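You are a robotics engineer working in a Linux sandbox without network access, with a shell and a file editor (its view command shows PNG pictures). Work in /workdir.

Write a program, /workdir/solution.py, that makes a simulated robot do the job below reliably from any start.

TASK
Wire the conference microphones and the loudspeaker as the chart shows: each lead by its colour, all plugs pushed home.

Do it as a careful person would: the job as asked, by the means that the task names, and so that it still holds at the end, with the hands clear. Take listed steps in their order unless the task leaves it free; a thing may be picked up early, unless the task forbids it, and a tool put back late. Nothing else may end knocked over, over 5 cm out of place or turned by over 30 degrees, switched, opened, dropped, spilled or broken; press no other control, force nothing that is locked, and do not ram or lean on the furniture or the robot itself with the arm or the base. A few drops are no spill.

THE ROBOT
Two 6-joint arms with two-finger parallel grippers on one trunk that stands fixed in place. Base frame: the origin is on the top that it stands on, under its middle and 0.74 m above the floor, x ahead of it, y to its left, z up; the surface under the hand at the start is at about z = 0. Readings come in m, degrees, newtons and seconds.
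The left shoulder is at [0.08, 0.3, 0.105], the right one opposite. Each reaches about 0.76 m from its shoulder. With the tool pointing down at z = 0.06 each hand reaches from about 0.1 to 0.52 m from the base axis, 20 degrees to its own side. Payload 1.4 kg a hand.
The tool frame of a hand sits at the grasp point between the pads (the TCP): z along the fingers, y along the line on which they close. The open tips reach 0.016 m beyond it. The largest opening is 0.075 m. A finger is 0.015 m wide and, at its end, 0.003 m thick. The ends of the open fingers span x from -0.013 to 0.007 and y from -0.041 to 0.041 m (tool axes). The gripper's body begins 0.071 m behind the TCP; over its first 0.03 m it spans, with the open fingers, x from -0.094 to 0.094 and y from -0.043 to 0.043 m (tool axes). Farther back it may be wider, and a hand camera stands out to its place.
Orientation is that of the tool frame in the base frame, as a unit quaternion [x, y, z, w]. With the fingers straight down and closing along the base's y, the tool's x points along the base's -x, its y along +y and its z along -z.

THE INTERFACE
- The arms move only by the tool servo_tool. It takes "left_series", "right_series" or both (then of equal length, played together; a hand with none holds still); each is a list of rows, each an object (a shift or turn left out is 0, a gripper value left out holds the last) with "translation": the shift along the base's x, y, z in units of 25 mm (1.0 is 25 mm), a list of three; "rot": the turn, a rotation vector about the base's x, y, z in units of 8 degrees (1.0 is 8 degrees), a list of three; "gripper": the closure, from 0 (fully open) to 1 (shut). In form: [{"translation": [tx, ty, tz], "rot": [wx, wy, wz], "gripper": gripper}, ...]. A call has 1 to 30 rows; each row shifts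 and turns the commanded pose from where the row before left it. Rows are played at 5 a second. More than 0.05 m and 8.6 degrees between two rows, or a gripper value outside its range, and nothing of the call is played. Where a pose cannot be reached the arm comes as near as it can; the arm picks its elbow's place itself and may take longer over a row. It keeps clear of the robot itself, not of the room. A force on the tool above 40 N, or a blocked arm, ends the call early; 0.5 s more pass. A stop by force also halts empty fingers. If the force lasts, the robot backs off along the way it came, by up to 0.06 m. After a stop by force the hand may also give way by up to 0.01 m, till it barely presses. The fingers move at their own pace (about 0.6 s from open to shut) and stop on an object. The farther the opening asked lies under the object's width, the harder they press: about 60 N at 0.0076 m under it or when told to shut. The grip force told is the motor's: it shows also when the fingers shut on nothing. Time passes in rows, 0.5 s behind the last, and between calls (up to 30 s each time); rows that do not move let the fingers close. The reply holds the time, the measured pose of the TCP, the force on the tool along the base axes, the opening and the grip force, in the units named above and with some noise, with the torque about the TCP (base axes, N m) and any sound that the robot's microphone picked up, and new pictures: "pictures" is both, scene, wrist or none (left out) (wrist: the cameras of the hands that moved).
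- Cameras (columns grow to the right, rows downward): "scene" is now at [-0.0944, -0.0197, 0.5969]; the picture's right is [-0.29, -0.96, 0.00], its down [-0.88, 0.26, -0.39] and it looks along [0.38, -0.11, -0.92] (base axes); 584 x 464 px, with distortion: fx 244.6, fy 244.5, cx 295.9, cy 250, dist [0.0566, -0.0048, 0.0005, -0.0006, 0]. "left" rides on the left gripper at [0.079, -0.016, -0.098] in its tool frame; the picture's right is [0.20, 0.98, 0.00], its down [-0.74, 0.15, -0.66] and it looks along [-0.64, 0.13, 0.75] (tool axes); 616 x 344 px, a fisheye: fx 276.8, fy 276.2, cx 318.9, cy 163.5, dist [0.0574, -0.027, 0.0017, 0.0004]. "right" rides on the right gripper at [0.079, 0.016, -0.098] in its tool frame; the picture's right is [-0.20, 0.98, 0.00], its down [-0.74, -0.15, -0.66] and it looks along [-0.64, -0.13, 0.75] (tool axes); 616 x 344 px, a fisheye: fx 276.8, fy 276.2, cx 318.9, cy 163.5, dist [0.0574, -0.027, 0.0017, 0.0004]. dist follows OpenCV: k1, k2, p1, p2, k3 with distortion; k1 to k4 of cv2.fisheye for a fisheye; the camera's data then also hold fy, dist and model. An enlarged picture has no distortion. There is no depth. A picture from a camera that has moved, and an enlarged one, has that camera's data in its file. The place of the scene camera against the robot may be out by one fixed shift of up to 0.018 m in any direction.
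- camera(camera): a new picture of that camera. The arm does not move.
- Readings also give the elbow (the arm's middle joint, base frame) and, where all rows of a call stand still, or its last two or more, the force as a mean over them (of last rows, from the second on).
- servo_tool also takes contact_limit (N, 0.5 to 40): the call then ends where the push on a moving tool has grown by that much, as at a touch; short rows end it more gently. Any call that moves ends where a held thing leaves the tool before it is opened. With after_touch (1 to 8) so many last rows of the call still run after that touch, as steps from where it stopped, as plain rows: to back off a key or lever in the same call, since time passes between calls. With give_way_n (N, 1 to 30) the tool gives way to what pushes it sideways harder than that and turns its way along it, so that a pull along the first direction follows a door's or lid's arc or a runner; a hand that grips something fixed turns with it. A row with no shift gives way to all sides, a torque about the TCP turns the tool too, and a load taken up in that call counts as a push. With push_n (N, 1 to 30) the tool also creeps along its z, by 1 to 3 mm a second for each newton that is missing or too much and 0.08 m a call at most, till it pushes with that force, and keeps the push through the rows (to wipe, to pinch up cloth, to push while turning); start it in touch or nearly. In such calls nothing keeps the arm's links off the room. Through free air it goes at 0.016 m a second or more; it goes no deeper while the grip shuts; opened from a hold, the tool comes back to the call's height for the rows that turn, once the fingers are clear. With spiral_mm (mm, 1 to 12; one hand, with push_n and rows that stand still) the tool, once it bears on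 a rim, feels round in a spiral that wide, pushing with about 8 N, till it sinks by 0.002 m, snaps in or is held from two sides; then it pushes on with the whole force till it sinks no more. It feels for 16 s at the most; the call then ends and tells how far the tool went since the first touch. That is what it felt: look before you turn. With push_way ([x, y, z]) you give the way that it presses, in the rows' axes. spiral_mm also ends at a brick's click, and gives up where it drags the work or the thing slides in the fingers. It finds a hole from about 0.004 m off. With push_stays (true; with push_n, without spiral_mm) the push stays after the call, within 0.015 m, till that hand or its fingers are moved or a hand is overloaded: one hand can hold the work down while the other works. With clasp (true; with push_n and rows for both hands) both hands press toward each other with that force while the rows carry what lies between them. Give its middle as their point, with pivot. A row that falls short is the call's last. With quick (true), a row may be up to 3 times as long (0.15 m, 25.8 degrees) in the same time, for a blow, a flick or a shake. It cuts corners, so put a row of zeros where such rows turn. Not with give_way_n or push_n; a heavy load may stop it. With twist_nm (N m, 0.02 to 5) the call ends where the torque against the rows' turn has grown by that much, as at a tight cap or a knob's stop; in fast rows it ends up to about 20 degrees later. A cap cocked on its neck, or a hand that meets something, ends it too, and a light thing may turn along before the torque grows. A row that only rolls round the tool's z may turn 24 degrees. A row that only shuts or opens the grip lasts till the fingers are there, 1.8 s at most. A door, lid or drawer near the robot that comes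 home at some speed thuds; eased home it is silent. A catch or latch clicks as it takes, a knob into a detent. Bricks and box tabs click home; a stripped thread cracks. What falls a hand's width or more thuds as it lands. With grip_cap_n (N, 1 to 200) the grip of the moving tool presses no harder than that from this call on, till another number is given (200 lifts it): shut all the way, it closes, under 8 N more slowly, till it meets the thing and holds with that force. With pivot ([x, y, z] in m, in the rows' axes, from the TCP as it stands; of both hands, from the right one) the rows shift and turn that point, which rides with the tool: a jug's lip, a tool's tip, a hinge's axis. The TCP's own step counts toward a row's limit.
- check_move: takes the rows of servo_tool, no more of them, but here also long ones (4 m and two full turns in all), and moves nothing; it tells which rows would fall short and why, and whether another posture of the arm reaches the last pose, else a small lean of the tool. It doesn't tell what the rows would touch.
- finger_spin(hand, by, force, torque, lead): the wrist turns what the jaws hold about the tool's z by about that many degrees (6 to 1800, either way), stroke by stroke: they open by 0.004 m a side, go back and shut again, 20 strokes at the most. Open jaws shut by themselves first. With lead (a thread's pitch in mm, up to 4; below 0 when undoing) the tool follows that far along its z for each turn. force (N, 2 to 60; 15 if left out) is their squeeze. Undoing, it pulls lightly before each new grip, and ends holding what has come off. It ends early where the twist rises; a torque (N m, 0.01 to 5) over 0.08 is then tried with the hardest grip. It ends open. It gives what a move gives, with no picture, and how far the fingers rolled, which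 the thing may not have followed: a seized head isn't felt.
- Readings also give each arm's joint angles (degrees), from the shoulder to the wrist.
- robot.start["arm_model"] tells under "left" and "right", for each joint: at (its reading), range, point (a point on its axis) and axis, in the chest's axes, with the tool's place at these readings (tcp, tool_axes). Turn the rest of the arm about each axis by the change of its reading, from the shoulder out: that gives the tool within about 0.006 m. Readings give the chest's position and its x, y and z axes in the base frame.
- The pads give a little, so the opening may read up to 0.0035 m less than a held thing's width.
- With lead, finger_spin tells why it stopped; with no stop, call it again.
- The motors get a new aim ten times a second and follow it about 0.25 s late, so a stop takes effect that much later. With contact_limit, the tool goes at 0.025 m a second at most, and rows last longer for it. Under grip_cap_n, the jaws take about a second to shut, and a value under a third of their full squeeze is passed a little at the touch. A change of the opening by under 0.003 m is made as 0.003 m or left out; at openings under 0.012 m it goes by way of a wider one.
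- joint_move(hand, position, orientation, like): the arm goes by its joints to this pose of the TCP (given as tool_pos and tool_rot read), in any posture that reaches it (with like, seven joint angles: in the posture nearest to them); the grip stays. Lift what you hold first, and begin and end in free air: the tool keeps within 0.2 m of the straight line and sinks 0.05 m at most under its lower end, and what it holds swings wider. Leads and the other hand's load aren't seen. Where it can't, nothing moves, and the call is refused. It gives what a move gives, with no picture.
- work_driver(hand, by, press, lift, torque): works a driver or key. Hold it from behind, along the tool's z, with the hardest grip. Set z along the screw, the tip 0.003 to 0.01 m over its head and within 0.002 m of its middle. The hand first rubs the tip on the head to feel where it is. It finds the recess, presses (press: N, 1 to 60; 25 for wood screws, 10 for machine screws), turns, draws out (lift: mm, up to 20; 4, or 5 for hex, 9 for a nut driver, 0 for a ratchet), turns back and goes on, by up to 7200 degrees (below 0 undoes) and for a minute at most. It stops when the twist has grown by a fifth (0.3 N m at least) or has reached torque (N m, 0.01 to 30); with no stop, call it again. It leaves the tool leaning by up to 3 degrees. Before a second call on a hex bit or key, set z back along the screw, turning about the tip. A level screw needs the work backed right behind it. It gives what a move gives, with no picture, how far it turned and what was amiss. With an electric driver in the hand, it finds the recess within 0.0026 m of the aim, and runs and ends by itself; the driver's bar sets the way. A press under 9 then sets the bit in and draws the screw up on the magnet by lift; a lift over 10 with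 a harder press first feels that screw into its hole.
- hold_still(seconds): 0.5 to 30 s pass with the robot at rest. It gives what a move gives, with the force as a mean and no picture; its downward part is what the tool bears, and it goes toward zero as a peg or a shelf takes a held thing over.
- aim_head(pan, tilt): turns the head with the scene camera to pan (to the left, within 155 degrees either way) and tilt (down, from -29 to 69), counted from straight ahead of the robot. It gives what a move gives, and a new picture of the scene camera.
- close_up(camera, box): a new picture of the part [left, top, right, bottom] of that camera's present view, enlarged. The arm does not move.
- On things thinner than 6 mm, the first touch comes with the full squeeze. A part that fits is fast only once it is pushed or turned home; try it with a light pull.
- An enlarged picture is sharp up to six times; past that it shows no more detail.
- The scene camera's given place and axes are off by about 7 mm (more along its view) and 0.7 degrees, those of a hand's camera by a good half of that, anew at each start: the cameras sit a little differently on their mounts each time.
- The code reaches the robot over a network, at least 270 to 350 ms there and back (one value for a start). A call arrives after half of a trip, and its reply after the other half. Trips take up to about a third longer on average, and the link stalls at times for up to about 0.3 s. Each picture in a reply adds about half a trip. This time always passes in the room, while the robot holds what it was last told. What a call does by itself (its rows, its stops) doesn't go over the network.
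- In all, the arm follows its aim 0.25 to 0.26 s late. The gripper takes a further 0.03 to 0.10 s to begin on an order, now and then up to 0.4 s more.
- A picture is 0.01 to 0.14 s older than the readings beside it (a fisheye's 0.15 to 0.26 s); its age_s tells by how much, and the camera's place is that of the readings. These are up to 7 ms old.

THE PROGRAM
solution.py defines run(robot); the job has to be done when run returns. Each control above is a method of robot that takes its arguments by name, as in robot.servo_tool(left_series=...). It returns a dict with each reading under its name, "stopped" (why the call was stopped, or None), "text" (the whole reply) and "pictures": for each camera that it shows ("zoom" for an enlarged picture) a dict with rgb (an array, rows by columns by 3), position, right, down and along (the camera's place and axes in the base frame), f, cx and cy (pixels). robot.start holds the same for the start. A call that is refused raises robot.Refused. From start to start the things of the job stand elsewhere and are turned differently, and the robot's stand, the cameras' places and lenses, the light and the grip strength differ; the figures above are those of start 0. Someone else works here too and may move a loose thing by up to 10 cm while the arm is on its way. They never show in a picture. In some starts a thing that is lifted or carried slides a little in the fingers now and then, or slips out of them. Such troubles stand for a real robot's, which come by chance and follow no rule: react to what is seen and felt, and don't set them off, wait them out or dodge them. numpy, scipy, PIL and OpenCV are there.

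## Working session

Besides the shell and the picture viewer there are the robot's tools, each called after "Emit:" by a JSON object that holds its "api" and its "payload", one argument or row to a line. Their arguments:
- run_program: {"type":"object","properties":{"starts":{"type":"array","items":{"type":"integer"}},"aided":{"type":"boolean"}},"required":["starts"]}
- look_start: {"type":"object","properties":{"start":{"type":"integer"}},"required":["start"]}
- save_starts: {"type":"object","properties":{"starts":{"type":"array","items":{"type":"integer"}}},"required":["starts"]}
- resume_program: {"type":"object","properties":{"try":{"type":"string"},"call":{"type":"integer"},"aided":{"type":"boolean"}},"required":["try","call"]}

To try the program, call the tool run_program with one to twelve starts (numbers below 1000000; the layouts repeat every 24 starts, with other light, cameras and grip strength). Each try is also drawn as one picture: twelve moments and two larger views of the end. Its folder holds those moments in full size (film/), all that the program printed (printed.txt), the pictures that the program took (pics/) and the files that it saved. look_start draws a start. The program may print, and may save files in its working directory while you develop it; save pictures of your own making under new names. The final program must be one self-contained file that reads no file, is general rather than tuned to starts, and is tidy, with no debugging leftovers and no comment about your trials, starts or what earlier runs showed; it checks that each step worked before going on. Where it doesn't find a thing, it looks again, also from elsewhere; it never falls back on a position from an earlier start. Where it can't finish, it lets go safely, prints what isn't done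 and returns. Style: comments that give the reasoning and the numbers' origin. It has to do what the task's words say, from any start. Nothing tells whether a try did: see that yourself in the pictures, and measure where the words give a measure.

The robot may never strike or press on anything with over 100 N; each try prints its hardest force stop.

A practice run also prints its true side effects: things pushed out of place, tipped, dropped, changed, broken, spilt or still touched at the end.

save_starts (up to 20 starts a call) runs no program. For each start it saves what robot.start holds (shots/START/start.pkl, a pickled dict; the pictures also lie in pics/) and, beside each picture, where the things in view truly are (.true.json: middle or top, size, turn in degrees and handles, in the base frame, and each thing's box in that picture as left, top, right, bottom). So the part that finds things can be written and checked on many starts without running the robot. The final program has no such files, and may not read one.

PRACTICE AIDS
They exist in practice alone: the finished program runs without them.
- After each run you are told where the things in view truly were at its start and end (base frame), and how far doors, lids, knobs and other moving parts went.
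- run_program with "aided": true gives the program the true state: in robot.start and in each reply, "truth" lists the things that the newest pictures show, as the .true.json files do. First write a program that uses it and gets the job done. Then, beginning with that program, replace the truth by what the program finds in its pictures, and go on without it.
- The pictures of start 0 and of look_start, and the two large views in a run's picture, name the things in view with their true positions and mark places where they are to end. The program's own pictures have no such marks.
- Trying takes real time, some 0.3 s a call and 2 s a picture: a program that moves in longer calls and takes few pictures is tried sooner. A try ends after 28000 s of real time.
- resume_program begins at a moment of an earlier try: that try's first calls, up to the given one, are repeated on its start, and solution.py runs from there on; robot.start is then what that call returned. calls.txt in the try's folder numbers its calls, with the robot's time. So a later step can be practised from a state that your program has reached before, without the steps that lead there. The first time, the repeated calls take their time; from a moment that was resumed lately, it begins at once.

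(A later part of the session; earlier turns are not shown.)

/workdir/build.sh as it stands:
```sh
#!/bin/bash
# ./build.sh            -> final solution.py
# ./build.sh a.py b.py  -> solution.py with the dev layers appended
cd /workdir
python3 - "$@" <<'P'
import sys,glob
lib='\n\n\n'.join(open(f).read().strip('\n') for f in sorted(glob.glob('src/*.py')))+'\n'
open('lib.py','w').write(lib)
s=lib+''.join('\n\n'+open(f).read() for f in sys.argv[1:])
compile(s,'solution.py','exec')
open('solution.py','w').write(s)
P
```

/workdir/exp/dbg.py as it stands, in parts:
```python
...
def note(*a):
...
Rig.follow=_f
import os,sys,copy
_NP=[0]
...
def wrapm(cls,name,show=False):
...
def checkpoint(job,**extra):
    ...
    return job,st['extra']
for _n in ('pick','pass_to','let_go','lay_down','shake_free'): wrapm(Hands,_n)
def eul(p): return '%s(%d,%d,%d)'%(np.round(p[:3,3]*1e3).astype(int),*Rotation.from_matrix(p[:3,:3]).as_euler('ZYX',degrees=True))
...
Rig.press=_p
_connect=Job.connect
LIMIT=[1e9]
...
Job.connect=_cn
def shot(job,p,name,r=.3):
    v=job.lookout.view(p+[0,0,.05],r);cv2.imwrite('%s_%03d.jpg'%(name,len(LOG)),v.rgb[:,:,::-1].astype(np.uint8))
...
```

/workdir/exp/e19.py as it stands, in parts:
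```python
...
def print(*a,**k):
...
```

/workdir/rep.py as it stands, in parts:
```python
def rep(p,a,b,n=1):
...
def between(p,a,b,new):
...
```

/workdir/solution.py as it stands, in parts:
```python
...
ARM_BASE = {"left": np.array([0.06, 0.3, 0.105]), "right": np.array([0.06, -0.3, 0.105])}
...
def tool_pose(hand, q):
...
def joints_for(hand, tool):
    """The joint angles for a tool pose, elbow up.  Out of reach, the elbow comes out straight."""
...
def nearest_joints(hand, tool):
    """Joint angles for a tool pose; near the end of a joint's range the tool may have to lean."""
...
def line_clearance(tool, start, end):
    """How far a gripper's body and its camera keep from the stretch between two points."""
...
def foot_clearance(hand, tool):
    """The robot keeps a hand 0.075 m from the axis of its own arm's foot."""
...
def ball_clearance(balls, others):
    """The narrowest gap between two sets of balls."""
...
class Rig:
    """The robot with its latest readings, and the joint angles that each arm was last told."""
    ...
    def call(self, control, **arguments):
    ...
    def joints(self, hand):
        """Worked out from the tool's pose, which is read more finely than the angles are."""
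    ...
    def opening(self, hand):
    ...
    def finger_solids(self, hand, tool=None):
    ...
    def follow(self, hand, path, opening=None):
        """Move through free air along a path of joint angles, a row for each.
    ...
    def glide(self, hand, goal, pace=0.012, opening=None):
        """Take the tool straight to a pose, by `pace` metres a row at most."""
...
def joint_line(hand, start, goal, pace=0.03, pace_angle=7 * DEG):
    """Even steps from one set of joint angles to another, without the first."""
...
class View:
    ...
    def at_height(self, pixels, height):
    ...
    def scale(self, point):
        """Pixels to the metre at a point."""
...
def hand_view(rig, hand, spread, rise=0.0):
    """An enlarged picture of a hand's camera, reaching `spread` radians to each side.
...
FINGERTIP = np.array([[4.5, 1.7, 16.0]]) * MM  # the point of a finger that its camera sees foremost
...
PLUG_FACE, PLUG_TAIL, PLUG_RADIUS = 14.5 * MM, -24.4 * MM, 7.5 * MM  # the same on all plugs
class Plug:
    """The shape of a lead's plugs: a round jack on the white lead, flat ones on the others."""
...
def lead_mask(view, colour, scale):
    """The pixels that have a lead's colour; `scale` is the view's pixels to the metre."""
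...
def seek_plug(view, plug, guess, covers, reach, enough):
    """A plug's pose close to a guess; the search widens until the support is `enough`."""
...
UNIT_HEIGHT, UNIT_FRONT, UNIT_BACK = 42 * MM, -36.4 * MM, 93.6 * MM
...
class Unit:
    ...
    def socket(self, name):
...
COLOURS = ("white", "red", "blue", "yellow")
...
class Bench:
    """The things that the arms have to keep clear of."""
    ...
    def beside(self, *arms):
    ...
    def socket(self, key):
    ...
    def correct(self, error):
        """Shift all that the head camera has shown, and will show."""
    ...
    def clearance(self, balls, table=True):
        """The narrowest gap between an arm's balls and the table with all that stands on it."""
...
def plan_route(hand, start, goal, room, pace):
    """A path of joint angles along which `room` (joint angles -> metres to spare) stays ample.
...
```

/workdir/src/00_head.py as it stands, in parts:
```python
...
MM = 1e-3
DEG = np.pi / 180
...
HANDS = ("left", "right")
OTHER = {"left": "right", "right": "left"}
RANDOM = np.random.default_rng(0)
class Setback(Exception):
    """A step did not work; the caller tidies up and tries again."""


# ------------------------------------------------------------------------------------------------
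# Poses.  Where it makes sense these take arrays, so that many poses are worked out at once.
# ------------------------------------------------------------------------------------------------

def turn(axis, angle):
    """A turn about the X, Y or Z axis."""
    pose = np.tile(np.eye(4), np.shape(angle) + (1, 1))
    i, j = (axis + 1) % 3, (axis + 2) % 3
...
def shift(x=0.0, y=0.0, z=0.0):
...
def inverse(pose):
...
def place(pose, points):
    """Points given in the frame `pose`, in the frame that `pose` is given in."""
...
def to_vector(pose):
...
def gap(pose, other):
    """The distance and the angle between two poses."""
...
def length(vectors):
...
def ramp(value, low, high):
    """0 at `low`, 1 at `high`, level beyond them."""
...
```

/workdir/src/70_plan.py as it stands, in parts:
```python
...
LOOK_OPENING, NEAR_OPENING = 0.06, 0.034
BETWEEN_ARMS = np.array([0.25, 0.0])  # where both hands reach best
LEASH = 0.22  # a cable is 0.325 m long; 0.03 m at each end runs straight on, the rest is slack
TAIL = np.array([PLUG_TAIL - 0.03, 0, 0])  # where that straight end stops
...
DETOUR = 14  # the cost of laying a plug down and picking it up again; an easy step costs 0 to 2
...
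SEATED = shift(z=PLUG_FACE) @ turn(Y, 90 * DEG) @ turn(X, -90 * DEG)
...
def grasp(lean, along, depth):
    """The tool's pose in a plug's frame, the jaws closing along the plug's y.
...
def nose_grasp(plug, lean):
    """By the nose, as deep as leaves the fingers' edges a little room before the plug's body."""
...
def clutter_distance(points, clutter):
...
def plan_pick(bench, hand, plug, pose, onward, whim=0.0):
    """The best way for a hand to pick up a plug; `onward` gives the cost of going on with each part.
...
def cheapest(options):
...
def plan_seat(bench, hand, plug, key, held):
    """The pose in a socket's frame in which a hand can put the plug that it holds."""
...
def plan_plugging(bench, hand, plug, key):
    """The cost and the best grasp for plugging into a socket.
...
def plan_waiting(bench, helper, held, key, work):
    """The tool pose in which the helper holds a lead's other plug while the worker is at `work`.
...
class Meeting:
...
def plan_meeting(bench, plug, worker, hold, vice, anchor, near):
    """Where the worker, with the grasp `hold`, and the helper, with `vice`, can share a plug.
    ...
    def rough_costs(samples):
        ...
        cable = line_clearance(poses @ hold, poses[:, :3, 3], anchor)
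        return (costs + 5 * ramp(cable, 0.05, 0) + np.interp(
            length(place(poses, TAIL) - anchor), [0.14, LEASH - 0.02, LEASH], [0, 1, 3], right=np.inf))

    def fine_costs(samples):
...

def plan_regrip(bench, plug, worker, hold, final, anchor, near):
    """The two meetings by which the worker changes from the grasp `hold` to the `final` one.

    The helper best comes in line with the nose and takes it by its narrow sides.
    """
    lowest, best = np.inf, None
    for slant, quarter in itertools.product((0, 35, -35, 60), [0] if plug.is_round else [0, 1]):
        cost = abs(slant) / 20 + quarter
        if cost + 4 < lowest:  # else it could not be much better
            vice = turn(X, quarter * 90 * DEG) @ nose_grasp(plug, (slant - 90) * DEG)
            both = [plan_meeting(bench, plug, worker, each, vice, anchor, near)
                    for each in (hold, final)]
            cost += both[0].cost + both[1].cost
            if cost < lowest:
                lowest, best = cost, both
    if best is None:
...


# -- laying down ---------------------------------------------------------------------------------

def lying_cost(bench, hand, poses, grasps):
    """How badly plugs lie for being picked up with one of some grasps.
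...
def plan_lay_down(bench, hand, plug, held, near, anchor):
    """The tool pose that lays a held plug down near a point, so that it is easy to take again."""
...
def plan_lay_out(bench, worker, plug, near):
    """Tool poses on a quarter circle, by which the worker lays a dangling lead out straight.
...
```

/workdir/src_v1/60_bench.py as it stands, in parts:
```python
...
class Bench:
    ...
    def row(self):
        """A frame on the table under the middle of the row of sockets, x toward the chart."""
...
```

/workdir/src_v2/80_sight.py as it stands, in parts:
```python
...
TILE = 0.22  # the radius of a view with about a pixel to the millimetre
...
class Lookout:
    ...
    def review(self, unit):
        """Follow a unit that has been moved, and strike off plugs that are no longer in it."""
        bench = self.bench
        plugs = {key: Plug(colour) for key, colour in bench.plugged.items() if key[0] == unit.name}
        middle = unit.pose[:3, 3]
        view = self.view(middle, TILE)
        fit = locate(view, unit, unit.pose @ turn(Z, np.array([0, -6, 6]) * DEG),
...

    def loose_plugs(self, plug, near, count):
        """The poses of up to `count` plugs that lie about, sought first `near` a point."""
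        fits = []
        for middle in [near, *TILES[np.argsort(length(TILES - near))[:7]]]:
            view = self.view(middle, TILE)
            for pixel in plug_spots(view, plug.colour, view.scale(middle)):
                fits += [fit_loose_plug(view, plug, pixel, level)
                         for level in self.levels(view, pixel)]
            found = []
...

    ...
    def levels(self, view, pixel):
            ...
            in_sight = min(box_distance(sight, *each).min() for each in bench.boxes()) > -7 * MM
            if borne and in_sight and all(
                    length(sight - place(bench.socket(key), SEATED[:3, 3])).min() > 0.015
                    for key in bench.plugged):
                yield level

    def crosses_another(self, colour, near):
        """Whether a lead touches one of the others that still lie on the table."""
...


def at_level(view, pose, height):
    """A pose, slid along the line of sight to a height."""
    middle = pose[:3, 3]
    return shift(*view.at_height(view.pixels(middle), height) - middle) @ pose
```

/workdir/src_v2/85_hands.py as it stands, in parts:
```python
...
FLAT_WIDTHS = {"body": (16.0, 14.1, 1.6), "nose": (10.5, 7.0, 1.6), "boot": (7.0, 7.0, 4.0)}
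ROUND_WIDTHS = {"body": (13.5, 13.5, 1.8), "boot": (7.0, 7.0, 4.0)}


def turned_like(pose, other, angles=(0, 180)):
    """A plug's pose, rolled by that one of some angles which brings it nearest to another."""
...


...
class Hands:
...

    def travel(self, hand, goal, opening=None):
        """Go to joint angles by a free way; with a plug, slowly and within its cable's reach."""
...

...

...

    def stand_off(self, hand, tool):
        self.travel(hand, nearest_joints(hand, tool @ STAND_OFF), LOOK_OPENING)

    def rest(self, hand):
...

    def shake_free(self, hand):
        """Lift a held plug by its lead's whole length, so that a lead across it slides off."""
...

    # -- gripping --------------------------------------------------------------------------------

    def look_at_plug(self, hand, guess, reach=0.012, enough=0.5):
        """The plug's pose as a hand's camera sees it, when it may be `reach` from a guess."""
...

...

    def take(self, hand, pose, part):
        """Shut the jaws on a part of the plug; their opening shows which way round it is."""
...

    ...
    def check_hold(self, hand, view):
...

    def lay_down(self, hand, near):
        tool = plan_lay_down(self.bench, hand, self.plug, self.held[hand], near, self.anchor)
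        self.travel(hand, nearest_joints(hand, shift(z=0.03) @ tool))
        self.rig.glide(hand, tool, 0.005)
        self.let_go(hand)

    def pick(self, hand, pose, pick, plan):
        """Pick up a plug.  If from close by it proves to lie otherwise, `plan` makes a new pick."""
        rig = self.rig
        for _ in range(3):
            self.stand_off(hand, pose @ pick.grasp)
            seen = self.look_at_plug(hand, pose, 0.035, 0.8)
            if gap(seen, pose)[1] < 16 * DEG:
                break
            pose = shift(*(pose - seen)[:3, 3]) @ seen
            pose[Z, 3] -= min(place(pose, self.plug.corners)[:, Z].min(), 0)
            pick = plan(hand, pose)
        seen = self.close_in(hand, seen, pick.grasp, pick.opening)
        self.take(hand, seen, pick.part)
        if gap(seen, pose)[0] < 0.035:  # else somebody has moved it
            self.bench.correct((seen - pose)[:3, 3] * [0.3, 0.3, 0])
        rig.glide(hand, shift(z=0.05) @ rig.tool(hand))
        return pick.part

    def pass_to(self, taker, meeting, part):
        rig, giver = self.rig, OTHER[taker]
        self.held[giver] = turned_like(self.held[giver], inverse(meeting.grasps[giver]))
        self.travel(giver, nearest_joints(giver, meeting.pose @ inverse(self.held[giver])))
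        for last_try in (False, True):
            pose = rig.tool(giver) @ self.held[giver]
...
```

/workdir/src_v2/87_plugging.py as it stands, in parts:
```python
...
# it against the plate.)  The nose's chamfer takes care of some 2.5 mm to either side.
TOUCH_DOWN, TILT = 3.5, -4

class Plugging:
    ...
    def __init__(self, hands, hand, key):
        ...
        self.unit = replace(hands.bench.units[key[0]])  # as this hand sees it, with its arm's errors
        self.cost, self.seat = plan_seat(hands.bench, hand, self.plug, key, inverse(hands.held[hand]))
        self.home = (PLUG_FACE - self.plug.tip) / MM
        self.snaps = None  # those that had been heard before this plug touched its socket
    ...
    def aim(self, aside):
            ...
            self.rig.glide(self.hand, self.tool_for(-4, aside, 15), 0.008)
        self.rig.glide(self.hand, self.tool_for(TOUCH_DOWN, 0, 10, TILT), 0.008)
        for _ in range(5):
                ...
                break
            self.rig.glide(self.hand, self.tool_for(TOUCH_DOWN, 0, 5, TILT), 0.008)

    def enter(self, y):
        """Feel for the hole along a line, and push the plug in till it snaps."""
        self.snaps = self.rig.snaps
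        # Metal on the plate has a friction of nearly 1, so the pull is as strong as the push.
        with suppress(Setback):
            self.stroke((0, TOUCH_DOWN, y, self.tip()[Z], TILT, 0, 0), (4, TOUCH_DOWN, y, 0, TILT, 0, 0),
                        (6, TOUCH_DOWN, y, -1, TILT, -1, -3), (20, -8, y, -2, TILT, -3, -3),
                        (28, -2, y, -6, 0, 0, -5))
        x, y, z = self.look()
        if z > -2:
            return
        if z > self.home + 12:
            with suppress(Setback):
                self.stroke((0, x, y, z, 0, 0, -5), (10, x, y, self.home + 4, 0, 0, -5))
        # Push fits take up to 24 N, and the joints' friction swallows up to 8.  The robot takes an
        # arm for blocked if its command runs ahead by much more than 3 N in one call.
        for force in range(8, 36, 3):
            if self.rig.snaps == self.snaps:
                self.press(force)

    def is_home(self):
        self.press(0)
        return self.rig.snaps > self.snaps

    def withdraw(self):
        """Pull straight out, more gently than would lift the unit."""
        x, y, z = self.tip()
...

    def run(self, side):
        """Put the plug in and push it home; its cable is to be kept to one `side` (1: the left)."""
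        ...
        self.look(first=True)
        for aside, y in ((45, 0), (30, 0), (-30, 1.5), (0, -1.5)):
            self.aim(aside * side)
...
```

```bash
cd /workdir && cat rep.py && python3 - <<'E'
from rep import rep,between
# ---- sight
p='src/80_sight.py'
rep(p,'''        fits = []
        for middle in [near, *TILES[np.argsort(length(TILES - near))[:7]]]:
            view = self.view(middle, TILE)
''','''        fits = []
        for middle in [near, *TILES[np.argsort(length(TILES - near))[:further]]]:
            view = self.view(middle, TILE)
            if middle is near:
                self.note_clutter(view, middle)
''')
rep(p,'''    def loose_plugs(self, plug, near, count):
        """The poses of up to `count` plugs that lie about, sought first `near` a point."""''',
'''    def loose_plugs(self, plug, near, count, further=7):
        """The poses of up to `count` plugs that lie `near` a point, or in some `further` views."""''')
rep(p,'''            if borne and in_sight and all(
                    length(sight - place(bench.socket(key), SEATED[:3, 3])).min() > 0.015
                    for key in bench.plugged):
                yield level
''','''            if borne and in_sight and all(length(sight - pose[:3, 3]).min() > radius
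                                          for pose, radius in not_loose):
                yield level
''')
rep(p,'''        bench = self.bench
        for level in (0, UNIT_HEIGHT):''','''        bench = self.bench
        not_loose = ([(bench.socket(key) @ SEATED, 0.015) for key in bench.plugged]
                     + [(self.rig.tool(hand), 0.06) for hand in HANDS])
        for level in (0, UNIT_HEIGHT):''')
between(p,'    def crosses_another','\n\ndef at_level','''    def note_clutter(self, view, middle):
        """Note where leads lie before the units, so that the fingers can keep off them."""
        mask = np.any([lead_mask(view, colour, view.scale(middle)) for colour in COLOURS], 0)
        spots = view.at_height(2 * np.argwhere(mask[::2, ::2])[:, ::-1], PLUG_RADIUS)
        self.bench.clutter = spots[place(inverse(self.bench.row), spots)[:, X] < UNIT_FRONT - 0.02]
''')
# ---- plan
p='src/70_plan.py'
rep(p,'''        return (costs + 5 * ramp(cable, 0.05, 0) + np.interp(
            length(place(poses, TAIL) - anchor), [0.14, LEASH - 0.02, LEASH], [0, 1, 3], right=np.inf))
''','''        stretch = length(place(poses, TAIL) - anchor)
        return (costs + 5 * ramp(cable, 0.05, 0)
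                + np.interp(stretch, [0.05, 0.13, LEASH - 0.02, LEASH], [2, 0, 1, 3], right=np.inf))
''')
# ---- hands
p='src/85_hands.py'
rep(p,'''ROUND_WIDTHS = {"body": (13.5, 13.5, 1.8), "boot": (7.0, 7.0, 4.0)}''','''ROUND_WIDTHS = {"body": (13.5, 13.5, 1.8), "nose": (5.2, 5.2, 1.6), "boot": (7.0, 7.0, 4.0)}''')
rep(p,'def turned_like(pose, other, angles=(0, 180)):','def turned_like(pose, other, angles):')
between(p,'    def travel(self','    def stand_off','''    def tail(self, hand, q=None):
        """Where the cable leaves a held plug, as the arm stands or at other joint angles."""
        tool = self.rig.tool(hand) if q is None else tool_pose(hand, q)
        return place(tool @ self.held[hand], TAIL)

    def other_end(self, hand):
        """Where the far end of a hand's cable is fast: in a socket or in the other hand."""
        return self.tail(OTHER[hand]) if OTHER[hand] in self.held else self.anchor

    def route(self, hand, goal, alone=False):
        """A free way to joint angles; with a plug, a slow one within its cable's reach."""
        rig, end = self.rig, self.other_end(hand)

        def room(q):
            balls = rig.balls(hand, q)
            gaps = [self.bench.clearance(balls), foot_clearance(hand, tool_pose(hand, q))]
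            if not alone:
                gaps.append(ball_clearance(balls, rig.balls(OTHER[hand])))
            if not alone and hand in self.held and end is not None:
                tail = self.tail(hand, q)  # the cable must not get caught behind the camera
                gaps += [LEASH + 0.04 - length(tail - end),
                         line_clearance(tool_pose(hand, q), tail, end) + 0.02]
            return np.min(gaps, 0)

        return plan_route(hand, rig.joints(hand), goal, room, 0.015 if hand in self.held else 0.03)

    def travel(self, hand, goal, opening=None):
        if np.abs(goal - self.rig.joints(hand)).max() > 1.5 * DEG:
            self.rig.follow(hand, self.route(hand, goal), opening)

    def travel_together(self, goals):
        """Carry both plugs of a lead.  The hands go by turns, each as far as the other lets it."""
        rig = self.rig
        paths = {hand: self.route(hand, goal, alone=True) for hand, goal in goals.items()}
        for wanted in np.repeat([0.05, 0.03, 0.01], 6):
            for hand, path in paths.items():
                room = np.minimum(ball_clearance(rig.balls(hand, path), rig.balls(OTHER[hand])),
                                  LEASH + 0.04 - length(self.tail(hand, path) - self.other_end(hand)))
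                count = np.cumprod(room > wanted).sum()
                if count:
                    rig.follow(hand, path[:count])
                    paths[hand] = path[count:]
        if any(len(path) for path in paths.values()):
            raise Setback("the hands are in each other's way")

''')
between(p,'    def shake_free','    # -- gripping','''    def lay_out(self, hand, near):
        """Lift a lead clear of all others and lay it out straight; gives where its far end lands."""
        tools, spot = plan_lay_out(self.bench, hand, self.plug, near)
        stops = joints_for(hand, tools)
        self.travel(hand, stops[0])
        self.rig.call("hold_still", seconds=2)  # for the lead to stop swinging
        self.rig.follow(hand, np.vstack([joint_line(hand, a, b, 0.015)
                                         for a, b in zip(stops, stops[1:])]))
        return spot

''')
between(p,'    def look_at_plug','    def take(','''    def look_at_plug(self, hand, guess, reach=0.012, enough=0.5, rolls=(0,)):
        """The plug's pose as a hand's camera sees it, when it may be `reach` from a guess."""
        view, covers = hand_view(self.rig, hand, 0.3 + 5 * reach, 0.15), self.rig.finger_solids(hand)
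        fits = [seek_plug(view, self.plug, guess @ turn(X, roll * DEG), covers, reach, enough)
                for roll in rolls]
        fit = max(fits, key=lambda fit: fit.support + 0.02 * (fit is fits[0]))
        if fit.support < 0.45:
            raise Setback(f"the {hand} camera does not show the {self.plug.colour} plug")
        return fit.pose

    def close_in(self, hand, pose, hold, opening=NEAR_OPENING):
        """Steer the open jaws round the plug, looking again after each move."""
        rig, tips = self.rig, shift(z=FINGERTIP[0, Z])
        self.engaged.add(hand)
        for back, play in ((0.02, (5 * MM, 0.11 * opening, 6 * MM)), (0, (2 * MM, 3 * MM, 2 * MM))):
            for patience in (0.8, 1, 1.25, 1.5):
                rig.glide(hand, pose @ hold @ shift(z=-back), opening=opening)
                before, pose = pose, self.look_at_plug(hand, pose)
                if np.any(np.greater(gap(before, pose), (0.03, 35 * DEG))):
                    raise Setback(f"the plug has moved away from the {hand} hand")
                miss = to_vector(inverse(rig.tool(hand) @ tips) @ pose @ hold @ shift(z=-back) @ tips)
                miss = max(*np.abs(miss[:3]) / play, length(miss[3:]) / (6 * DEG))
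                if miss < patience:
                    break
            if miss > 2.2:
                raise Setback(f"the {hand} hand does not get to the plug")
        return pose

''')
between(p,'    def lay_down','    def pass_to','''    def lay_down(self, hand, near):
        bench = self.bench.beside(self.rig.balls(OTHER[hand]))
        tool = plan_lay_down(bench, hand, self.plug, self.held[hand], near, self.other_end(hand))
        self.travel(hand, nearest_joints(hand, shift(z=0.03) @ tool))
        self.rig.glide(hand, tool, 0.005)
        self.let_go(hand)

    def pick(self, pick, plan):
        """Pick up a plug.  If from close by it proves to lie otherwise, `plan` makes a new pick."""
        rig, hand = self.rig, pick.hand
        rolls = (0,) if self.plug.is_round else (0, 90)  # the head camera cannot tell these apart
        for _ in range(3):
            self.stand_off(hand, pick.pose @ pick.grasp)
            seen = self.look_at_plug(hand, pick.pose, 0.035, 0.8, rolls)
            if gap(seen, pick.pose)[1] < 16 * DEG:
                break
            pose = shift(*(pick.pose - seen)[:3, 3]) @ seen
            pose[Z, 3] -= min(place(pose, self.plug.corners)[:, Z].min(), 0)
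            pick = plan(hand, pose)
            if pick.cost == np.inf:
                raise Setback(f"the {hand} hand cannot get at the {self.plug.colour} plug")
        seen = self.close_in(hand, seen, pick.grasp, pick.opening)
        self.take(hand, seen, pick.part)
        if gap(seen, pick.pose)[0] < 0.035:  # else somebody has moved it
            self.bench.correct((seen - pick.pose)[:3, 3] * [0.3, 0.3, 0])
        rig.glide(hand, shift(z=0.05) @ rig.tool(hand))
        return pick.part

''')
rep(p,'''turned_like(self.held[giver], inverse(meeting.grasps[giver]))''','''turned_like(self.held[giver], inverse(meeting.grasps[giver]),
                                       self.plug.alike)''')
# ---- plugging
p='src/87_plugging.py'
rep(p,'TOUCH_DOWN, TILT = 3.5, -4','TOUCH_DOWN, TILT = 3.5, -7')
rep(p,'''        self.cost, self.seat = plan_seat(hands.bench, hand, self.plug, key, inverse(hands.held[hand]))
''','''        self.seat = plan_seat(hands.bench, hand, self.plug, key, hands.held[hand])
        self.tilt = 0 if self.plug.is_round else TILT
''')
rep(p,'self.tool_for(TOUCH_DOWN, 0, 10, TILT)','self.tool_for(TOUCH_DOWN, 0, 10, self.tilt)')
rep(p,'self.tool_for(TOUCH_DOWN, 0, 5, TILT)','self.tool_for(TOUCH_DOWN, 0, 5, self.tilt)')
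between(p,'    def enter(','    def is_home','''    def enter(self, y):
        """Feel for the hole along a line, and push the plug in till it snaps."""
        self.snaps, tilt = self.rig.snaps, self.tilt
        # Metal on the plate has a friction of nearly 1, so the pull is as strong as the push.
        with suppress(Setback):
            self.stroke((0, TOUCH_DOWN, y, self.tip()[Z], tilt, 0, 0),
                        (4, TOUCH_DOWN, y, 0, tilt, 0, 0), (6, TOUCH_DOWN, y, -1, tilt, -1, -3),
                        (20, -8, y, -2, tilt, -3, -3), (28, -3, y, -5, -tilt / 3, -1, -5))
        x, y, z = self.look()
        if z > -2:
            return
        if z > self.home + 8:
            with suppress(Setback):
                self.stroke((0, x, y, z, -tilt / 3, 0, -5), (8, x, y, self.home + 4, 0, 0, -5))
        persist(self.push_home)

    def push_home(self):
        """Push fits take up to 24 N, and the joints' friction swallows up to 10.

        The robot takes an arm for blocked if, at a high force, that grows by 3 N in one call.
        """
        for force in [8, 11, *np.arange(14, 36, 1.5)]:
            if self.rig.snaps == self.snaps:
                self.press(force)

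''')
between(p,'    def run(self','        for aside, y in','''    def lookout(self, side):
        """The joint angles from which the hand first looks at the unit."""
        return nearest_joints(self.hand, self.tool_for(-50, 30 * side, 42))

    def run(self, side):
        """Put the plug in and push it home; its cable is to be kept to one `side` (1: the left)."""
        hands = self.hands
        hands.travel(self.hand, self.lookout(side))
        self.look(first=True)
''')
rep('src/00_head.py','''tries again."""
''','''tries again."""


def persist(step, *arguments):
    """Try a step up to three times."""
    for _ in range(2):
        with suppress(Setback):
            return step(*arguments)
    return step(*arguments)
''')
E
cat > src/90_job.py <<'E'
# ------------------------------------------------------------------------------------------------
# The job
# ------------------------------------------------------------------------------------------------

TRIES = 10  # for each lead; after half of them the other leads get their turn first


class Lead:
    """One try at plugging in those ends of a lead that are still loose."""

    def __init__(self, job, colour):
        self.rig, self.bench, self.lookout, self.hands = job.rig, job.bench, job.lookout, job.hands
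        self.plug = self.hands.plug = Plug(colour)
        self.sockets = job.sockets(colour)
        self.whim = min(job.tries[colour], 4)
        middle = np.mean([self.bench.socket(key)[:3, 3] for key in self.sockets], 0)
        self.front = np.r_[middle[:2] - 0.12 * self.bench.row[:2, X], PLUG_RADIUS]  # on the table
        self.note_anchor()

    def note_anchor(self):
        self.hands.anchor = next((place(self.bench.socket(key) @ SEATED, TAIL)
                                  for key in self.sockets if key in self.bench.plugged), None)

    def empty_sockets(self, worker):
        """That nearer the helper comes first: the hands will have to meet within a cable of it."""
        return sorted((key for key in self.sockets if key not in self.bench.plugged),
                      key=lambda key: length(self.bench.socket(key)[:3, 3] - ARM_BASE[OTHER[worker]]))

    def pick_up(self, poses, onward):
        """Pick up one of some plugs; `onward` gives the cost of going on, by hand and part."""
        def plan(hand, pose):
            bench = self.bench.beside(self.rig.balls(OTHER[hand]))
            return plan_pick(bench, hand, self.plug, pose, onward[hand], self.whim)

        if not poses:
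            raise Setback(f"no loose {self.plug.colour} plug is in sight")
        pick = cheapest(plan(hand, pose) for hand in onward for pose in poses)
        if pick.cost == np.inf:
            raise Setback(f"the {self.plug.colour} plug cannot be got at")
        self.lookout.duds.append(pick.pose[:3, 3])
        part = self.hands.pick(pick, plan)
        self.lookout.duds.pop()
        return pick.hand, part

    def fetch(self):
        """Bring a plug into a hand that reaches the sockets, gripped for plugging; gives that hand."""
        bench, hands, plug = self.bench, self.hands, self.plug
        costs = {hand: self.whim * RANDOM.random() + sum(plan_plugging(bench, hand, plug, key)[0]
                                                         for key in self.empty_sockets(hand))
                 for hand in HANDS}
        detour = DETOUR + min(costs.values())
        poses = self.lookout.loose_plugs(plug, self.front, 2 if hands.anchor is None else 1)
        hand, part = self.pick_up(poses, {
            hand: {"body": min(costs[hand], detour), "nose": costs[OTHER[hand]] + 1, "boot": detour}
            for hand in HANDS})
        if part == "nose":
            self.hand_over(OTHER[hand])
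            return OTHER[hand]
        if part == "boot" or costs[hand] > detour:
            raise Setback(f"the {plug.colour} plug has to be laid down better first")
        final = plan_plugging(bench, hand, plug, self.empty_sockets(hand)[0])[1]
        hands.pass_to(OTHER[hand], plan_regrip(bench, plug, hand, inverse(hands.held[hand]), final,
                                               hands.anchor, self.front), "nose")
        self.hand_over(hand)
        return hand

    def hand_over(self, worker):
        """The helper, who holds a plug by its nose, gives it to the worker."""
        hands, helper = self.hands, OTHER[worker]
        final = plan_plugging(self.bench, worker, self.plug, self.empty_sockets(worker)[0])[1]
        hands.pass_to(worker, plan_meeting(self.bench, self.plug, worker, final,
                                           inverse(hands.held[helper]), hands.anchor, self.front),
                      "body")
        hands.rest(helper)

    def fetch_far_end(self, worker):
        """Bring the other plug into the helper's hand.

        Left loose, it would be dragged up against the units, where no hand gets at it.
        """
        hands, helper = self.hands, OTHER[worker]
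        hands.clear(helper)
        hands.check_hold(worker, hand_view(self.rig, worker, 0.45, 0.15))
        spot = hands.lay_out(worker, self.front)
        self.pick_up(self.lookout.loose_plugs(self.plug, spot, 1, further=0), {helper: {"nose": 0}})

    def connect(self):
        bench, hands = self.bench, self.hands
        worker = self.fetch()
        helper = OTHER[worker]
        if hands.anchor is None:
            persist(self.fetch_far_end, worker)
            plugging = Plugging(hands, worker, self.empty_sockets(worker)[0])
            waiting = plan_waiting(bench, helper, hands.held[helper], plugging.key,
                                   plugging.tool_for(0, 0, 0))
            hands.travel_together({worker: plugging.lookout(0),
                                   helper: nearest_joints(helper, waiting)})
            plugging.run(0)
            self.note_anchor()
            hands.rest(worker)
            self.hand_over(worker)
        key, = self.empty_sockets(worker)
        away = (bench.socket(key)[:3, 3] - hands.anchor) @ bench.row[:3, Y]
        Plugging(hands, worker, key).run(np.sign(away))

    def tidy_up(self):
        """Lay down what is still held, and fold the arms."""
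        rig, hands = self.rig, self.hands
        holding = [hand for hand in hands.held if rig.opening(hand) > 2 * MM]
        if gap(rig.tool("left"), rig.tool("right"))[0] < 0.07:  # both hold the same plug
            holding = holding[:1]
        for hand in sorted(HANDS, key=lambda hand: hand in holding):
            if hand in holding:
                with suppress(Setback):
                    hands.lay_down(hand, self.front)
            hands.clear(hand)


class Job:
    def __init__(self, robot):
        self.rig, self.bench = Rig(robot), Bench()
        self.lookout, self.hands = Lookout(self.rig, self.bench), Hands(self.rig, self.bench)
        self.wiring = {}  # (unit, socket) -> colour
        self.tries = Counter()  # by colour

    def prepare(self):
        for hand in HANDS:
            persist(self.hands.fold, hand)
        for hand in HANDS:
            persist(self.hands.calibrate, hand)
        persist(self.lookout.find_units)
        self.wiring = persist(self.lookout.read_chart)

    def sockets(self, colour):
        return [key for key in self.wiring if self.wiring[key] == colour]

    def missing(self):
        return [key for key in self.wiring if key not in self.bench.plugged]

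    def rank(self, colour):
        """The middle leads come first, which clears the table where the hands meet."""
        return (self.tries[colour] // (TRIES // 2),
                sum(length(self.bench.socket(key)[:2, 3] - BETWEEN_ARMS)
                    for key in self.sockets(colour)))

    def work(self):
        while True:
            for unit in self.bench.units.values():
                self.lookout.review(unit)
            colour = min((self.wiring[key] for key in self.missing()), key=self.rank, default=None)
            if colour is None or self.tries[colour] == TRIES:
                return
            lead = Lead(self, colour)
            try:
                lead.connect()
            except Setback as setback:
                print(f"Setback with the {colour} lead: {setback}")
            self.tries[colour] += 1
            persist(lead.tidy_up)


def run(robot):
    job = Job(robot)
    try:
        job.prepare()
        job.work()
    except Setback as setback:
        print(f"Cannot go on: {setback}")
    if not job.wiring:
        print("Not done: no lead is plugged in")
    for key in job.missing():
        print(f"Not done: the {job.wiring[key]} lead is not in {' '.join(key)}")
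E
python3 - <<'E'
from rep import rep,between
p='src/85_hands.py'
rep(p,'''    def lay_down(self, hand, near):''','''    def clear(self, hand):
        if hand in self.engaged:
            self.let_go(hand)
        self.rest(hand)

    def lay_down(self, hand, near):''')
rep(p,'''        rig, giver = self.rig, OTHER[taker]
''','''        rig, giver = self.rig, OTHER[taker]
        if meeting.cost == np.inf:
            raise Setback("the hands cannot meet")
''')
p='src/70_plan.py'
between(p,'def plan_regrip','\n\n# -- laying down','''def plan_regrip(bench, plug, worker, hold, final, anchor, near):
    """The meeting at which the helper takes a plug, so that it can give it back in a `final` grasp.

    The helper best comes in line with the nose and takes it by its narrow sides.
    """
    best = Meeting(np.inf)
    for slant, quarter in itertools.product((0, 35, -35, 60), [0] if plug.is_round else [0, 1]):
        cost = abs(slant) / 20 + quarter
        if cost + 4 < best.cost:  # else it could not be much better
            vice = turn(X, quarter * 90 * DEG) @ nose_grasp(plug, (slant - 90) * DEG)
            first, second = (plan_meeting(bench, plug, worker, each, vice, anchor, near)
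                             for each in (hold, final))
            best = cheapest([best, replace(first, cost=cost + first.cost + second.cost)])
    return best
''')
p='exp/dbg.py'
rep(p,"for _n in ('pick','pass_to','let_go','lay_down','shake_free'): wrapm(Hands,_n)","""for _n in ('pass_to','let_go','lay_down','lay_out','travel_together'): wrapm(Hands,_n)
_pick=Hands.pick
def _pk(s,pick,plan):
    g=pick.grasp;note('pick',pick.hand,pick.part,'cost %.1f lean %d'%(pick.cost,round(np.arctan2(g[0,2],-g[0,0])/DEG)),'t=%.0f'%s.rig.reading['t']);return _pick(s,pick,plan)
Hands.pick=_pk""")
between(p,'_connect=Job.connect','def shot','''_connect=Lead.connect
LIMIT=[1e9]
class Enough(Exception): pass
_li=Lead.__init__
def _lii(s,job,colour):
    checkpoint(job);note('CONNECT',colour,'t=%.0f'%job.rig.reading['t'])
    if job.rig.reading['t']>LIMIT[0]: raise Enough()
    _li(s,job,colour)
Lead.__init__=_lii
def _cn(s):
    try: _connect(s)
    except Setback as e:
        note('SETBACK',str(e)[:110]);shot(s,s.front,'setback');raise
Lead.connect=_cn
_ffe=Lead.fetch_far_end
def _ff(s,w):
    try: _ffe(s,w)
    except Setback as e:
        note('SETBACK far',str(e)[:110]);shot(s,s.front,'setback');raise
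Lead.fetch_far_end=_ff
''')
E
cat > summ.py <<'E'
import sys,glob,re
for d in sorted(glob.glob('/workdir/runs/'+sys.argv[1]+'*'),key=lambda d:int(d.split('start')[1])):
    out='== %s L%d'%(d.split('start')[1],int(d.split('start')[1])%24);cur=None
    for l in open(d+'/notes.txt'):
        m=re.match(r'\[(\d+)\] (.*)',l)
        if not m: continue
        n,t=m.groups()
        if t.startswith('CONNECT') or t.startswith('END'):
            if cur:
                if re.fullmatch('P.>>OP.TIH>IH',steps) and not res: out+=' %s ok'%cur
                elif steps or res: out+='\n   %s %s %s\n  '%(cur,steps,res)
            if t.startswith('END'): out+=' '+t;cur=None;continue
            cur=n+':'+t[8];steps='';res=''
        elif t.startswith('pick'): steps+='P'+t[5]
        elif t.startswith('pass_to'): steps+='>'
        elif t.startswith('lay_out'): steps+='O'
        elif t.startswith('travel_tog'): steps+='T'
        elif t.startswith('run'): steps+='I'
        elif t.startswith('lay_down'): steps+='L'
        elif t.startswith('NOT HOME'): steps+='n'
        elif t.startswith('HOME'): steps+='H'
        elif t.startswith('SETBACK'): res+=' [%s] '%n+t[8:70].replace('the ','')
        elif t.startswith('EXTRA') and cur:
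            if 'pop' in t: steps+='(pop%s)'%n
            elif 'thud' in t: steps+='(thud%s)'%n
            if not t.startswith('EXTRA None'): steps+='!'+n
        elif t.startswith('REVIEW') and 'set()' not in t: res+=' '+t
        elif t.startswith('PRINT') and 'Setback' not in t: out+='\n   '+t[:100]
    print(out.replace('\n  \n','\n'))
E
cat exp/e19.py exp/e17.py; cat > exp/e20.py <<'E'
# one lead only, chosen by the start's numbers; extra head pictures
LIMIT[0]=100
_rk=Job.rank
def _rank(s,c):
    k=int(abs(s.rig.robot.start['left_tool_pos'][0])*1e4)%4
    return (c!=COLOURS[k],)+_rk(s,c)
Job.rank=_rank
E
cat > exp/e21.py <<'E'
# extra head pictures
_JOB=[]
_ji=Job.__init__
def _jii(s,r): _ji(s,r);_JOB.append(s)
Job.__init__=_jii
_en=Plugging.enter
def _enn(s,*a):
    shot(_JOB[0],s.unit.pose[:3,3]-[.05,0,0],'aim',.2);return _en(s,*a)
Plugging.enter=_enn
E
./build.sh exp/dbg.py exp/e19.py exp/e20.py exp/e21.py && python3 -c "
import solution as s,numpy as np
print(s.clutter_distance(np.zeros((3,4,3)),np.zeros((0,3))))"
```

```text
def rep(p,a,b,n=1):
    s=open(p).read();assert a in s,(p,a[:60]);open(p,'w').write(s.replace(a,b) if n==0 else s.replace(a,b,n))
def between(p,a,b,new):
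    s=open(p).read();i=s.index(a);j=s.index(b,i+1) if b else len(s);open(p,'w').write(s[:i]+new+s[j:])
import builtins
def print(*a,**k):
    if 'file' in k: builtins.print(*a,**k)
    else: note('PRINT',*a)
LIMIT[0]=330
_missing=Job.missing
def _ms(s):
    m=_missing(s);P=s.rig.robot.start['pictures']['scene']['position']
    n=min(range(24),key=lambda k:length(np.array(pickle.load(open(f'/workdir/shots/{k}/start.pkl','rb'))['pictures']['scene']['position'])-P))
    return sorted(m,key=lambda k:s.wiring[k]!='white') if n%4==0 else m
Job.missing=_ms
[[inf inf inf inf]
 [inf inf inf inf]
 [inf inf inf inf]]
```

Emit:
{"api": "run_program", "payload": {
  "starts": [0,1,20]
}}

```text
start 0: the program crashed; ended at 43 s after 30 calls; force stops 0; side effects: none; picture: runs/032_start0/film.png
truly, at the start (base frame, m): white lead middle [0.245, 0.212, 0.003]; white plug middle [0.341, 0.229, 0.008], turned -102.0 degrees; white plug middle [0.327, 0.158, 0.008], turned -102.0 degrees; red lead middle [0.225, 0.022, 0.003]; red plug middle [0.322, 0.015, 0.008], turned -116.0 degrees; red plug middle [0.29, -0.05, 0.008], turned -116.0 degrees; blue lead middle [0.231, -0.159, 0.003]; blue plug middle [0.317, -0.114, 0.008], turned -85.0 degrees; blue plug middle [0.324, -0.186, 0.008], turned -85.0 degrees; yellow lead middle [0.261, -0.361, 0.003]; yellow plug middle [0.335, -0.299, 0.008], turned -72.0 degrees; yellow plug middle [0.357, -0.368, 0.008], turned -72.0 degrees; loudspeaker middle [0.501, 0.245, 0.076], turned -90.0 degrees; guest microphone middle [0.462, -0.241, 0.115], turned -88.0 degrees; clerk microphone middle [0.482, -0.395, 0.115], turned -80.0 degrees; control unit middle [0.455, 0.08, 0.021], turned -93.0 degrees
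truly, at the end (base frame, m): white lead middle [0.245, 0.212, 0.003]; white plug middle [0.341, 0.229, 0.008], turned -102.0 degrees; white plug middle [0.327, 0.158, 0.008], turned -102.0 degrees; red lead middle [0.225, 0.022, 0.003]; red plug middle [0.322, 0.015, 0.008], turned -116.0 degrees; red plug middle [0.29, -0.05, 0.008], turned -116.0 degrees; blue lead middle [0.231, -0.159, 0.003]; blue plug middle [0.317, -0.114, 0.008], turned -85.0 degrees; blue plug middle [0.324, -0.186, 0.008], turned -85.0 degrees; yellow lead middle [0.261, -0.361, 0.003]; yellow plug middle [0.335, -0.299, 0.008], turned -72.0 degrees; yellow plug middle [0.357, -0.368, 0.008], turned -72.0 degrees; guest microphone middle [0.462, -0.241, 0.115], turned -88.0 degrees; loudspeaker middle [0.501, 0.245, 0.076], turned -90.0 degrees; clerk microphone middle [0.482, -0.395, 0.115], turned -80.0 degrees; chair microphone middle [0.463, -0.1, 0.115], turned -90.0 degrees
Traceback (most recent call last):
  File "solution.py", line 2208, in run
    job.work()
    ~~~~~~~~^^
  File "solution.py", line 2348, in _wk
    try: _work(s)
         ~~~~~^^^
  File "solution.py", line 2197, in work
    lead.connect()
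    ~~~~~~~~~~~~^^
  File "solution.py", line 2325, in _cn
    try: _connect(s)
         ~~~~~~~~^^^
  File "solution.py", line 2131, in connect
    worker = self.fetch()
  File "solution.py", line 2095, in fetch
    hand, part = self.pick_up(poses, {
                 ~~~~~~~~~~~~^^^^^^^^^
  File "solution.py", line 2079, in pick_up
    pick = cheapest(plan(hand, pose) for hand in onward for pose in poses)
  File "solution.py", line 1293, in cheapest
    return min(options, key=lambda option: option.cost)
  File "solution.py", line 2079, in <genexpr>
    pick = cheapest(plan(hand, pose) for hand in onward for pose in poses)
                    ~~~~^^^^^^^^^^^^
  File "solution.py", line 2074, in plan
    bench = self.bench.beside(self.rig.balls(OTHER[hand]))
  File "solution.py", line 1056, in beside
    bench = copy(self)
TypeError: 'module' object is not callable. Did you mean: 'copy.copy(...)'?

start 1: the program crashed; ended at 44 s after 30 calls; force stops 0; side effects: none; picture: runs/032_start1/film.png
truly, at the start (base frame, m): white lead middle [0.189, 0.273, 0.003]; white plug middle [0.281, 0.306, 0.008], turned -92.0 degrees; white plug middle [0.278, 0.234, 0.008], turned -92.0 degrees; red lead middle [0.219, 0.085, 0.006]; red plug middle [0.307, 0.132, 0.008], turned -84.0 degrees; red plug middle [0.309, 0.061, 0.008], turned -82.0 degrees; blue lead middle [0.237, -0.045, 0.005]; blue plug middle [0.332, -0.021, 0.008], turned -95.0 degrees; blue plug middle [0.322, -0.091, 0.008], turned -97.0 degrees; yellow lead middle [0.256, -0.285, 0.003]; yellow plug middle [0.308, -0.204, 0.008], turned -55.0 degrees; yellow plug middle [0.349, -0.263, 0.008], turned -55.0 degrees; loudspeaker middle [0.472, 0.301, 0.076], turned -88.0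 degrees; clerk microphone middle [0.459, -0.357, 0.115], turned -89.0 degrees; control unit middle [0.463, 0.13, 0.021], turned -90.0 degrees; guest microphone middle [0.463, -0.2, 0.115], turned -90.0 degrees
truly, at the end (base frame, m): white lead middle [0.189, 0.273, 0.003]; white plug middle [0.281, 0.306, 0.008], turned -92.0 degrees; white plug middle [0.278, 0.234, 0.008], turned -92.0 degrees; red lead middle [0.219, 0.085, 0.006]; red plug middle [0.307, 0.132, 0.008], turned -84.0 degrees; red plug middle [0.309, 0.061, 0.008], turned -82.0 degrees; blue lead middle [0.237, -0.045, 0.005]; blue plug middle [0.332, -0.021, 0.008], turned -95.0 degrees; blue plug middle [0.322, -0.091, 0.008], turned -97.0 degrees; yellow lead middle [0.256, -0.285, 0.003]; yellow plug middle [0.308, -0.204, 0.008], turned -55.0 degrees; yellow plug middle [0.349, -0.263, 0.008], turned -55.0 degrees; loudspeaker middle [0.472, 0.301, 0.076], turned -88.0 degrees; clerk microphone middle [0.459, -0.357, 0.115], turned -89.0 degrees; guest microphone middle [0.463, -0.2, 0.115], turned -90.0 degrees; control unit middle [0.463, 0.13, 0.021], turned -90.0 degrees
Traceback (most recent call last):
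  File "solution.py", line 2208, in run
    job.work()
    ~~~~~~~~^^
  File "solution.py", line 2348, in _wk
    try: _work(s)
         ~~~~~^^^
  File "solution.py", line 2197, in work
    lead.connect()
    ~~~~~~~~~~~~^^
  File "solution.py", line 2325, in _cn
    try: _connect(s)
         ~~~~~~~~^^^
  File "solution.py", line 2131, in connect
    worker = self.fetch()
  File "solution.py", line 2095, in fetch
    hand, part = self.pick_up(poses, {
                 ~~~~~~~~~~~~^^^^^^^^^
  File "solution.py", line 2079, in pick_up
    pick = cheapest(plan(hand, pose) for hand in onward for pose in poses)
  File "solution.py", line 1293, in cheapest
    return min(options, key=lambda option: option.cost)
  File "solution.py", line 2079, in <genexpr>
    pick = cheapest(plan(hand, pose) for hand in onward for pose in poses)
                    ~~~~^^^^^^^^^^^^
  File "solution.py", line 2074, in plan
    bench = self.bench.beside(self.rig.balls(OTHER[hand]))
  File "solution.py", line 1056, in beside
    bench = copy(self)
TypeError: 'module' object is not callable. Did you mean: 'copy.copy(...)'?

start 20: the program crashed; ended at 55 s after 33 calls; force stops 0; side effects: none; picture: runs/032_start20/film.png
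truly, at the start (base frame, m): white lead middle [0.465, 0.451, 0.003]; white plug middle [0.546, 0.396, 0.008], turned -145.0 degrees; white plug middle [0.487, 0.356, 0.008], turned -145.0 degrees; red lead middle [0.387, 0.332, 0.003]; red plug middle [0.477, 0.298, 0.008], turned -132.0 degrees; red plug middle [0.429, 0.245, 0.008], turned -132.0 degrees; blue lead middle [0.243, 0.266, 0.003]; blue plug middle [0.31, 0.196, 0.008], turned -158.0 degrees; blue plug middle [0.243, 0.169, 0.008], turned -158.0 degrees; yellow lead middle [0.192, 0.103, 0.003]; yellow plug middle [0.281, 0.06, 0.008], turned -139.0 degrees; yellow plug middle [0.227, 0.013, 0.008], turned -139.0 degrees; control unit middle [0.561, 0.189, 0.021], turned -135.0 degrees; chair microphone middle [0.433, 0.062, 0.115], turned -135.0 degrees; clerk microphone middle [0.272, -0.184, 0.115], turned -134.0 degrees; loudspeaker middle [0.702, 0.276, 0.076], turned -137.0 degrees
truly, at the end (base frame, m): white lead middle [0.465, 0.451, 0.003]; white plug middle [0.546, 0.396, 0.008], turned -145.0 degrees; white plug middle [0.487, 0.356, 0.008], turned -145.0 degrees; red lead middle [0.387, 0.332, 0.003]; red plug middle [0.477, 0.298, 0.008], turned -132.0 degrees; red plug middle [0.429, 0.245, 0.008], turned -132.0 degrees; blue lead middle [0.243, 0.266, 0.003]; blue plug middle [0.31, 0.196, 0.008], turned -158.0 degrees; blue plug middle [0.243, 0.169, 0.008], turned -158.0 degrees; yellow lead middle [0.192, 0.103, 0.003]; yellow plug middle [0.281, 0.06, 0.008], turned -139.0 degrees; yellow plug middle [0.227, 0.013, 0.008], turned -139.0 degrees; clerk microphone middle [0.272, -0.184, 0.115], turned -134.0 degrees; guest microphone middle [0.327, -0.045, 0.115], turned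 -135.0 degrees; chair microphone middle [0.433, 0.062, 0.115], turned -135.0 degrees; control unit middle [0.561, 0.189, 0.021], turned -135.0 degrees
Traceback (most recent call last):
  File "solution.py", line 2208, in run
    job.work()
    ~~~~~~~~^^
  File "solution.py", line 2348, in _wk
    try: _work(s)
         ~~~~~^^^
  File "solution.py", line 2197, in work
    lead.connect()
    ~~~~~~~~~~~~^^
  File "solution.py", line 2325, in _cn
    try: _connect(s)
         ~~~~~~~~^^^
  File "solution.py", line 2131, in connect
    worker = self.fetch()
  File "solution.py", line 2095, in fetch
    hand, part = self.pick_up(poses, {
                 ~~~~~~~~~~~~^^^^^^^^^
  File "solution.py", line 2079, in pick_up
    pick = cheapest(plan(hand, pose) for hand in onward for pose in poses)
  File "solution.py", line 1293, in cheapest
    return min(options, key=lambda option: option.cost)
  File "solution.py", line 2079, in <genexpr>
    pick = cheapest(plan(hand, pose) for hand in onward for pose in poses)
                    ~~~~^^^^^^^^^^^^
  File "solution.py", line 2074, in plan
    bench = self.bench.beside(self.rig.balls(OTHER[hand]))
  File "solution.py", line 1056, in beside
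    bench = copy(self)
TypeError: 'module' object is not callable. Did you mean: 'copy.copy(...)'?
```

```bash
cd /workdir && sed -i 's/^import os,sys,copy/import os,sys/' exp/dbg.py && ./build.sh exp/dbg.py exp/e19.py exp/e20.py exp/e21.py
```

```text
(no output)
```

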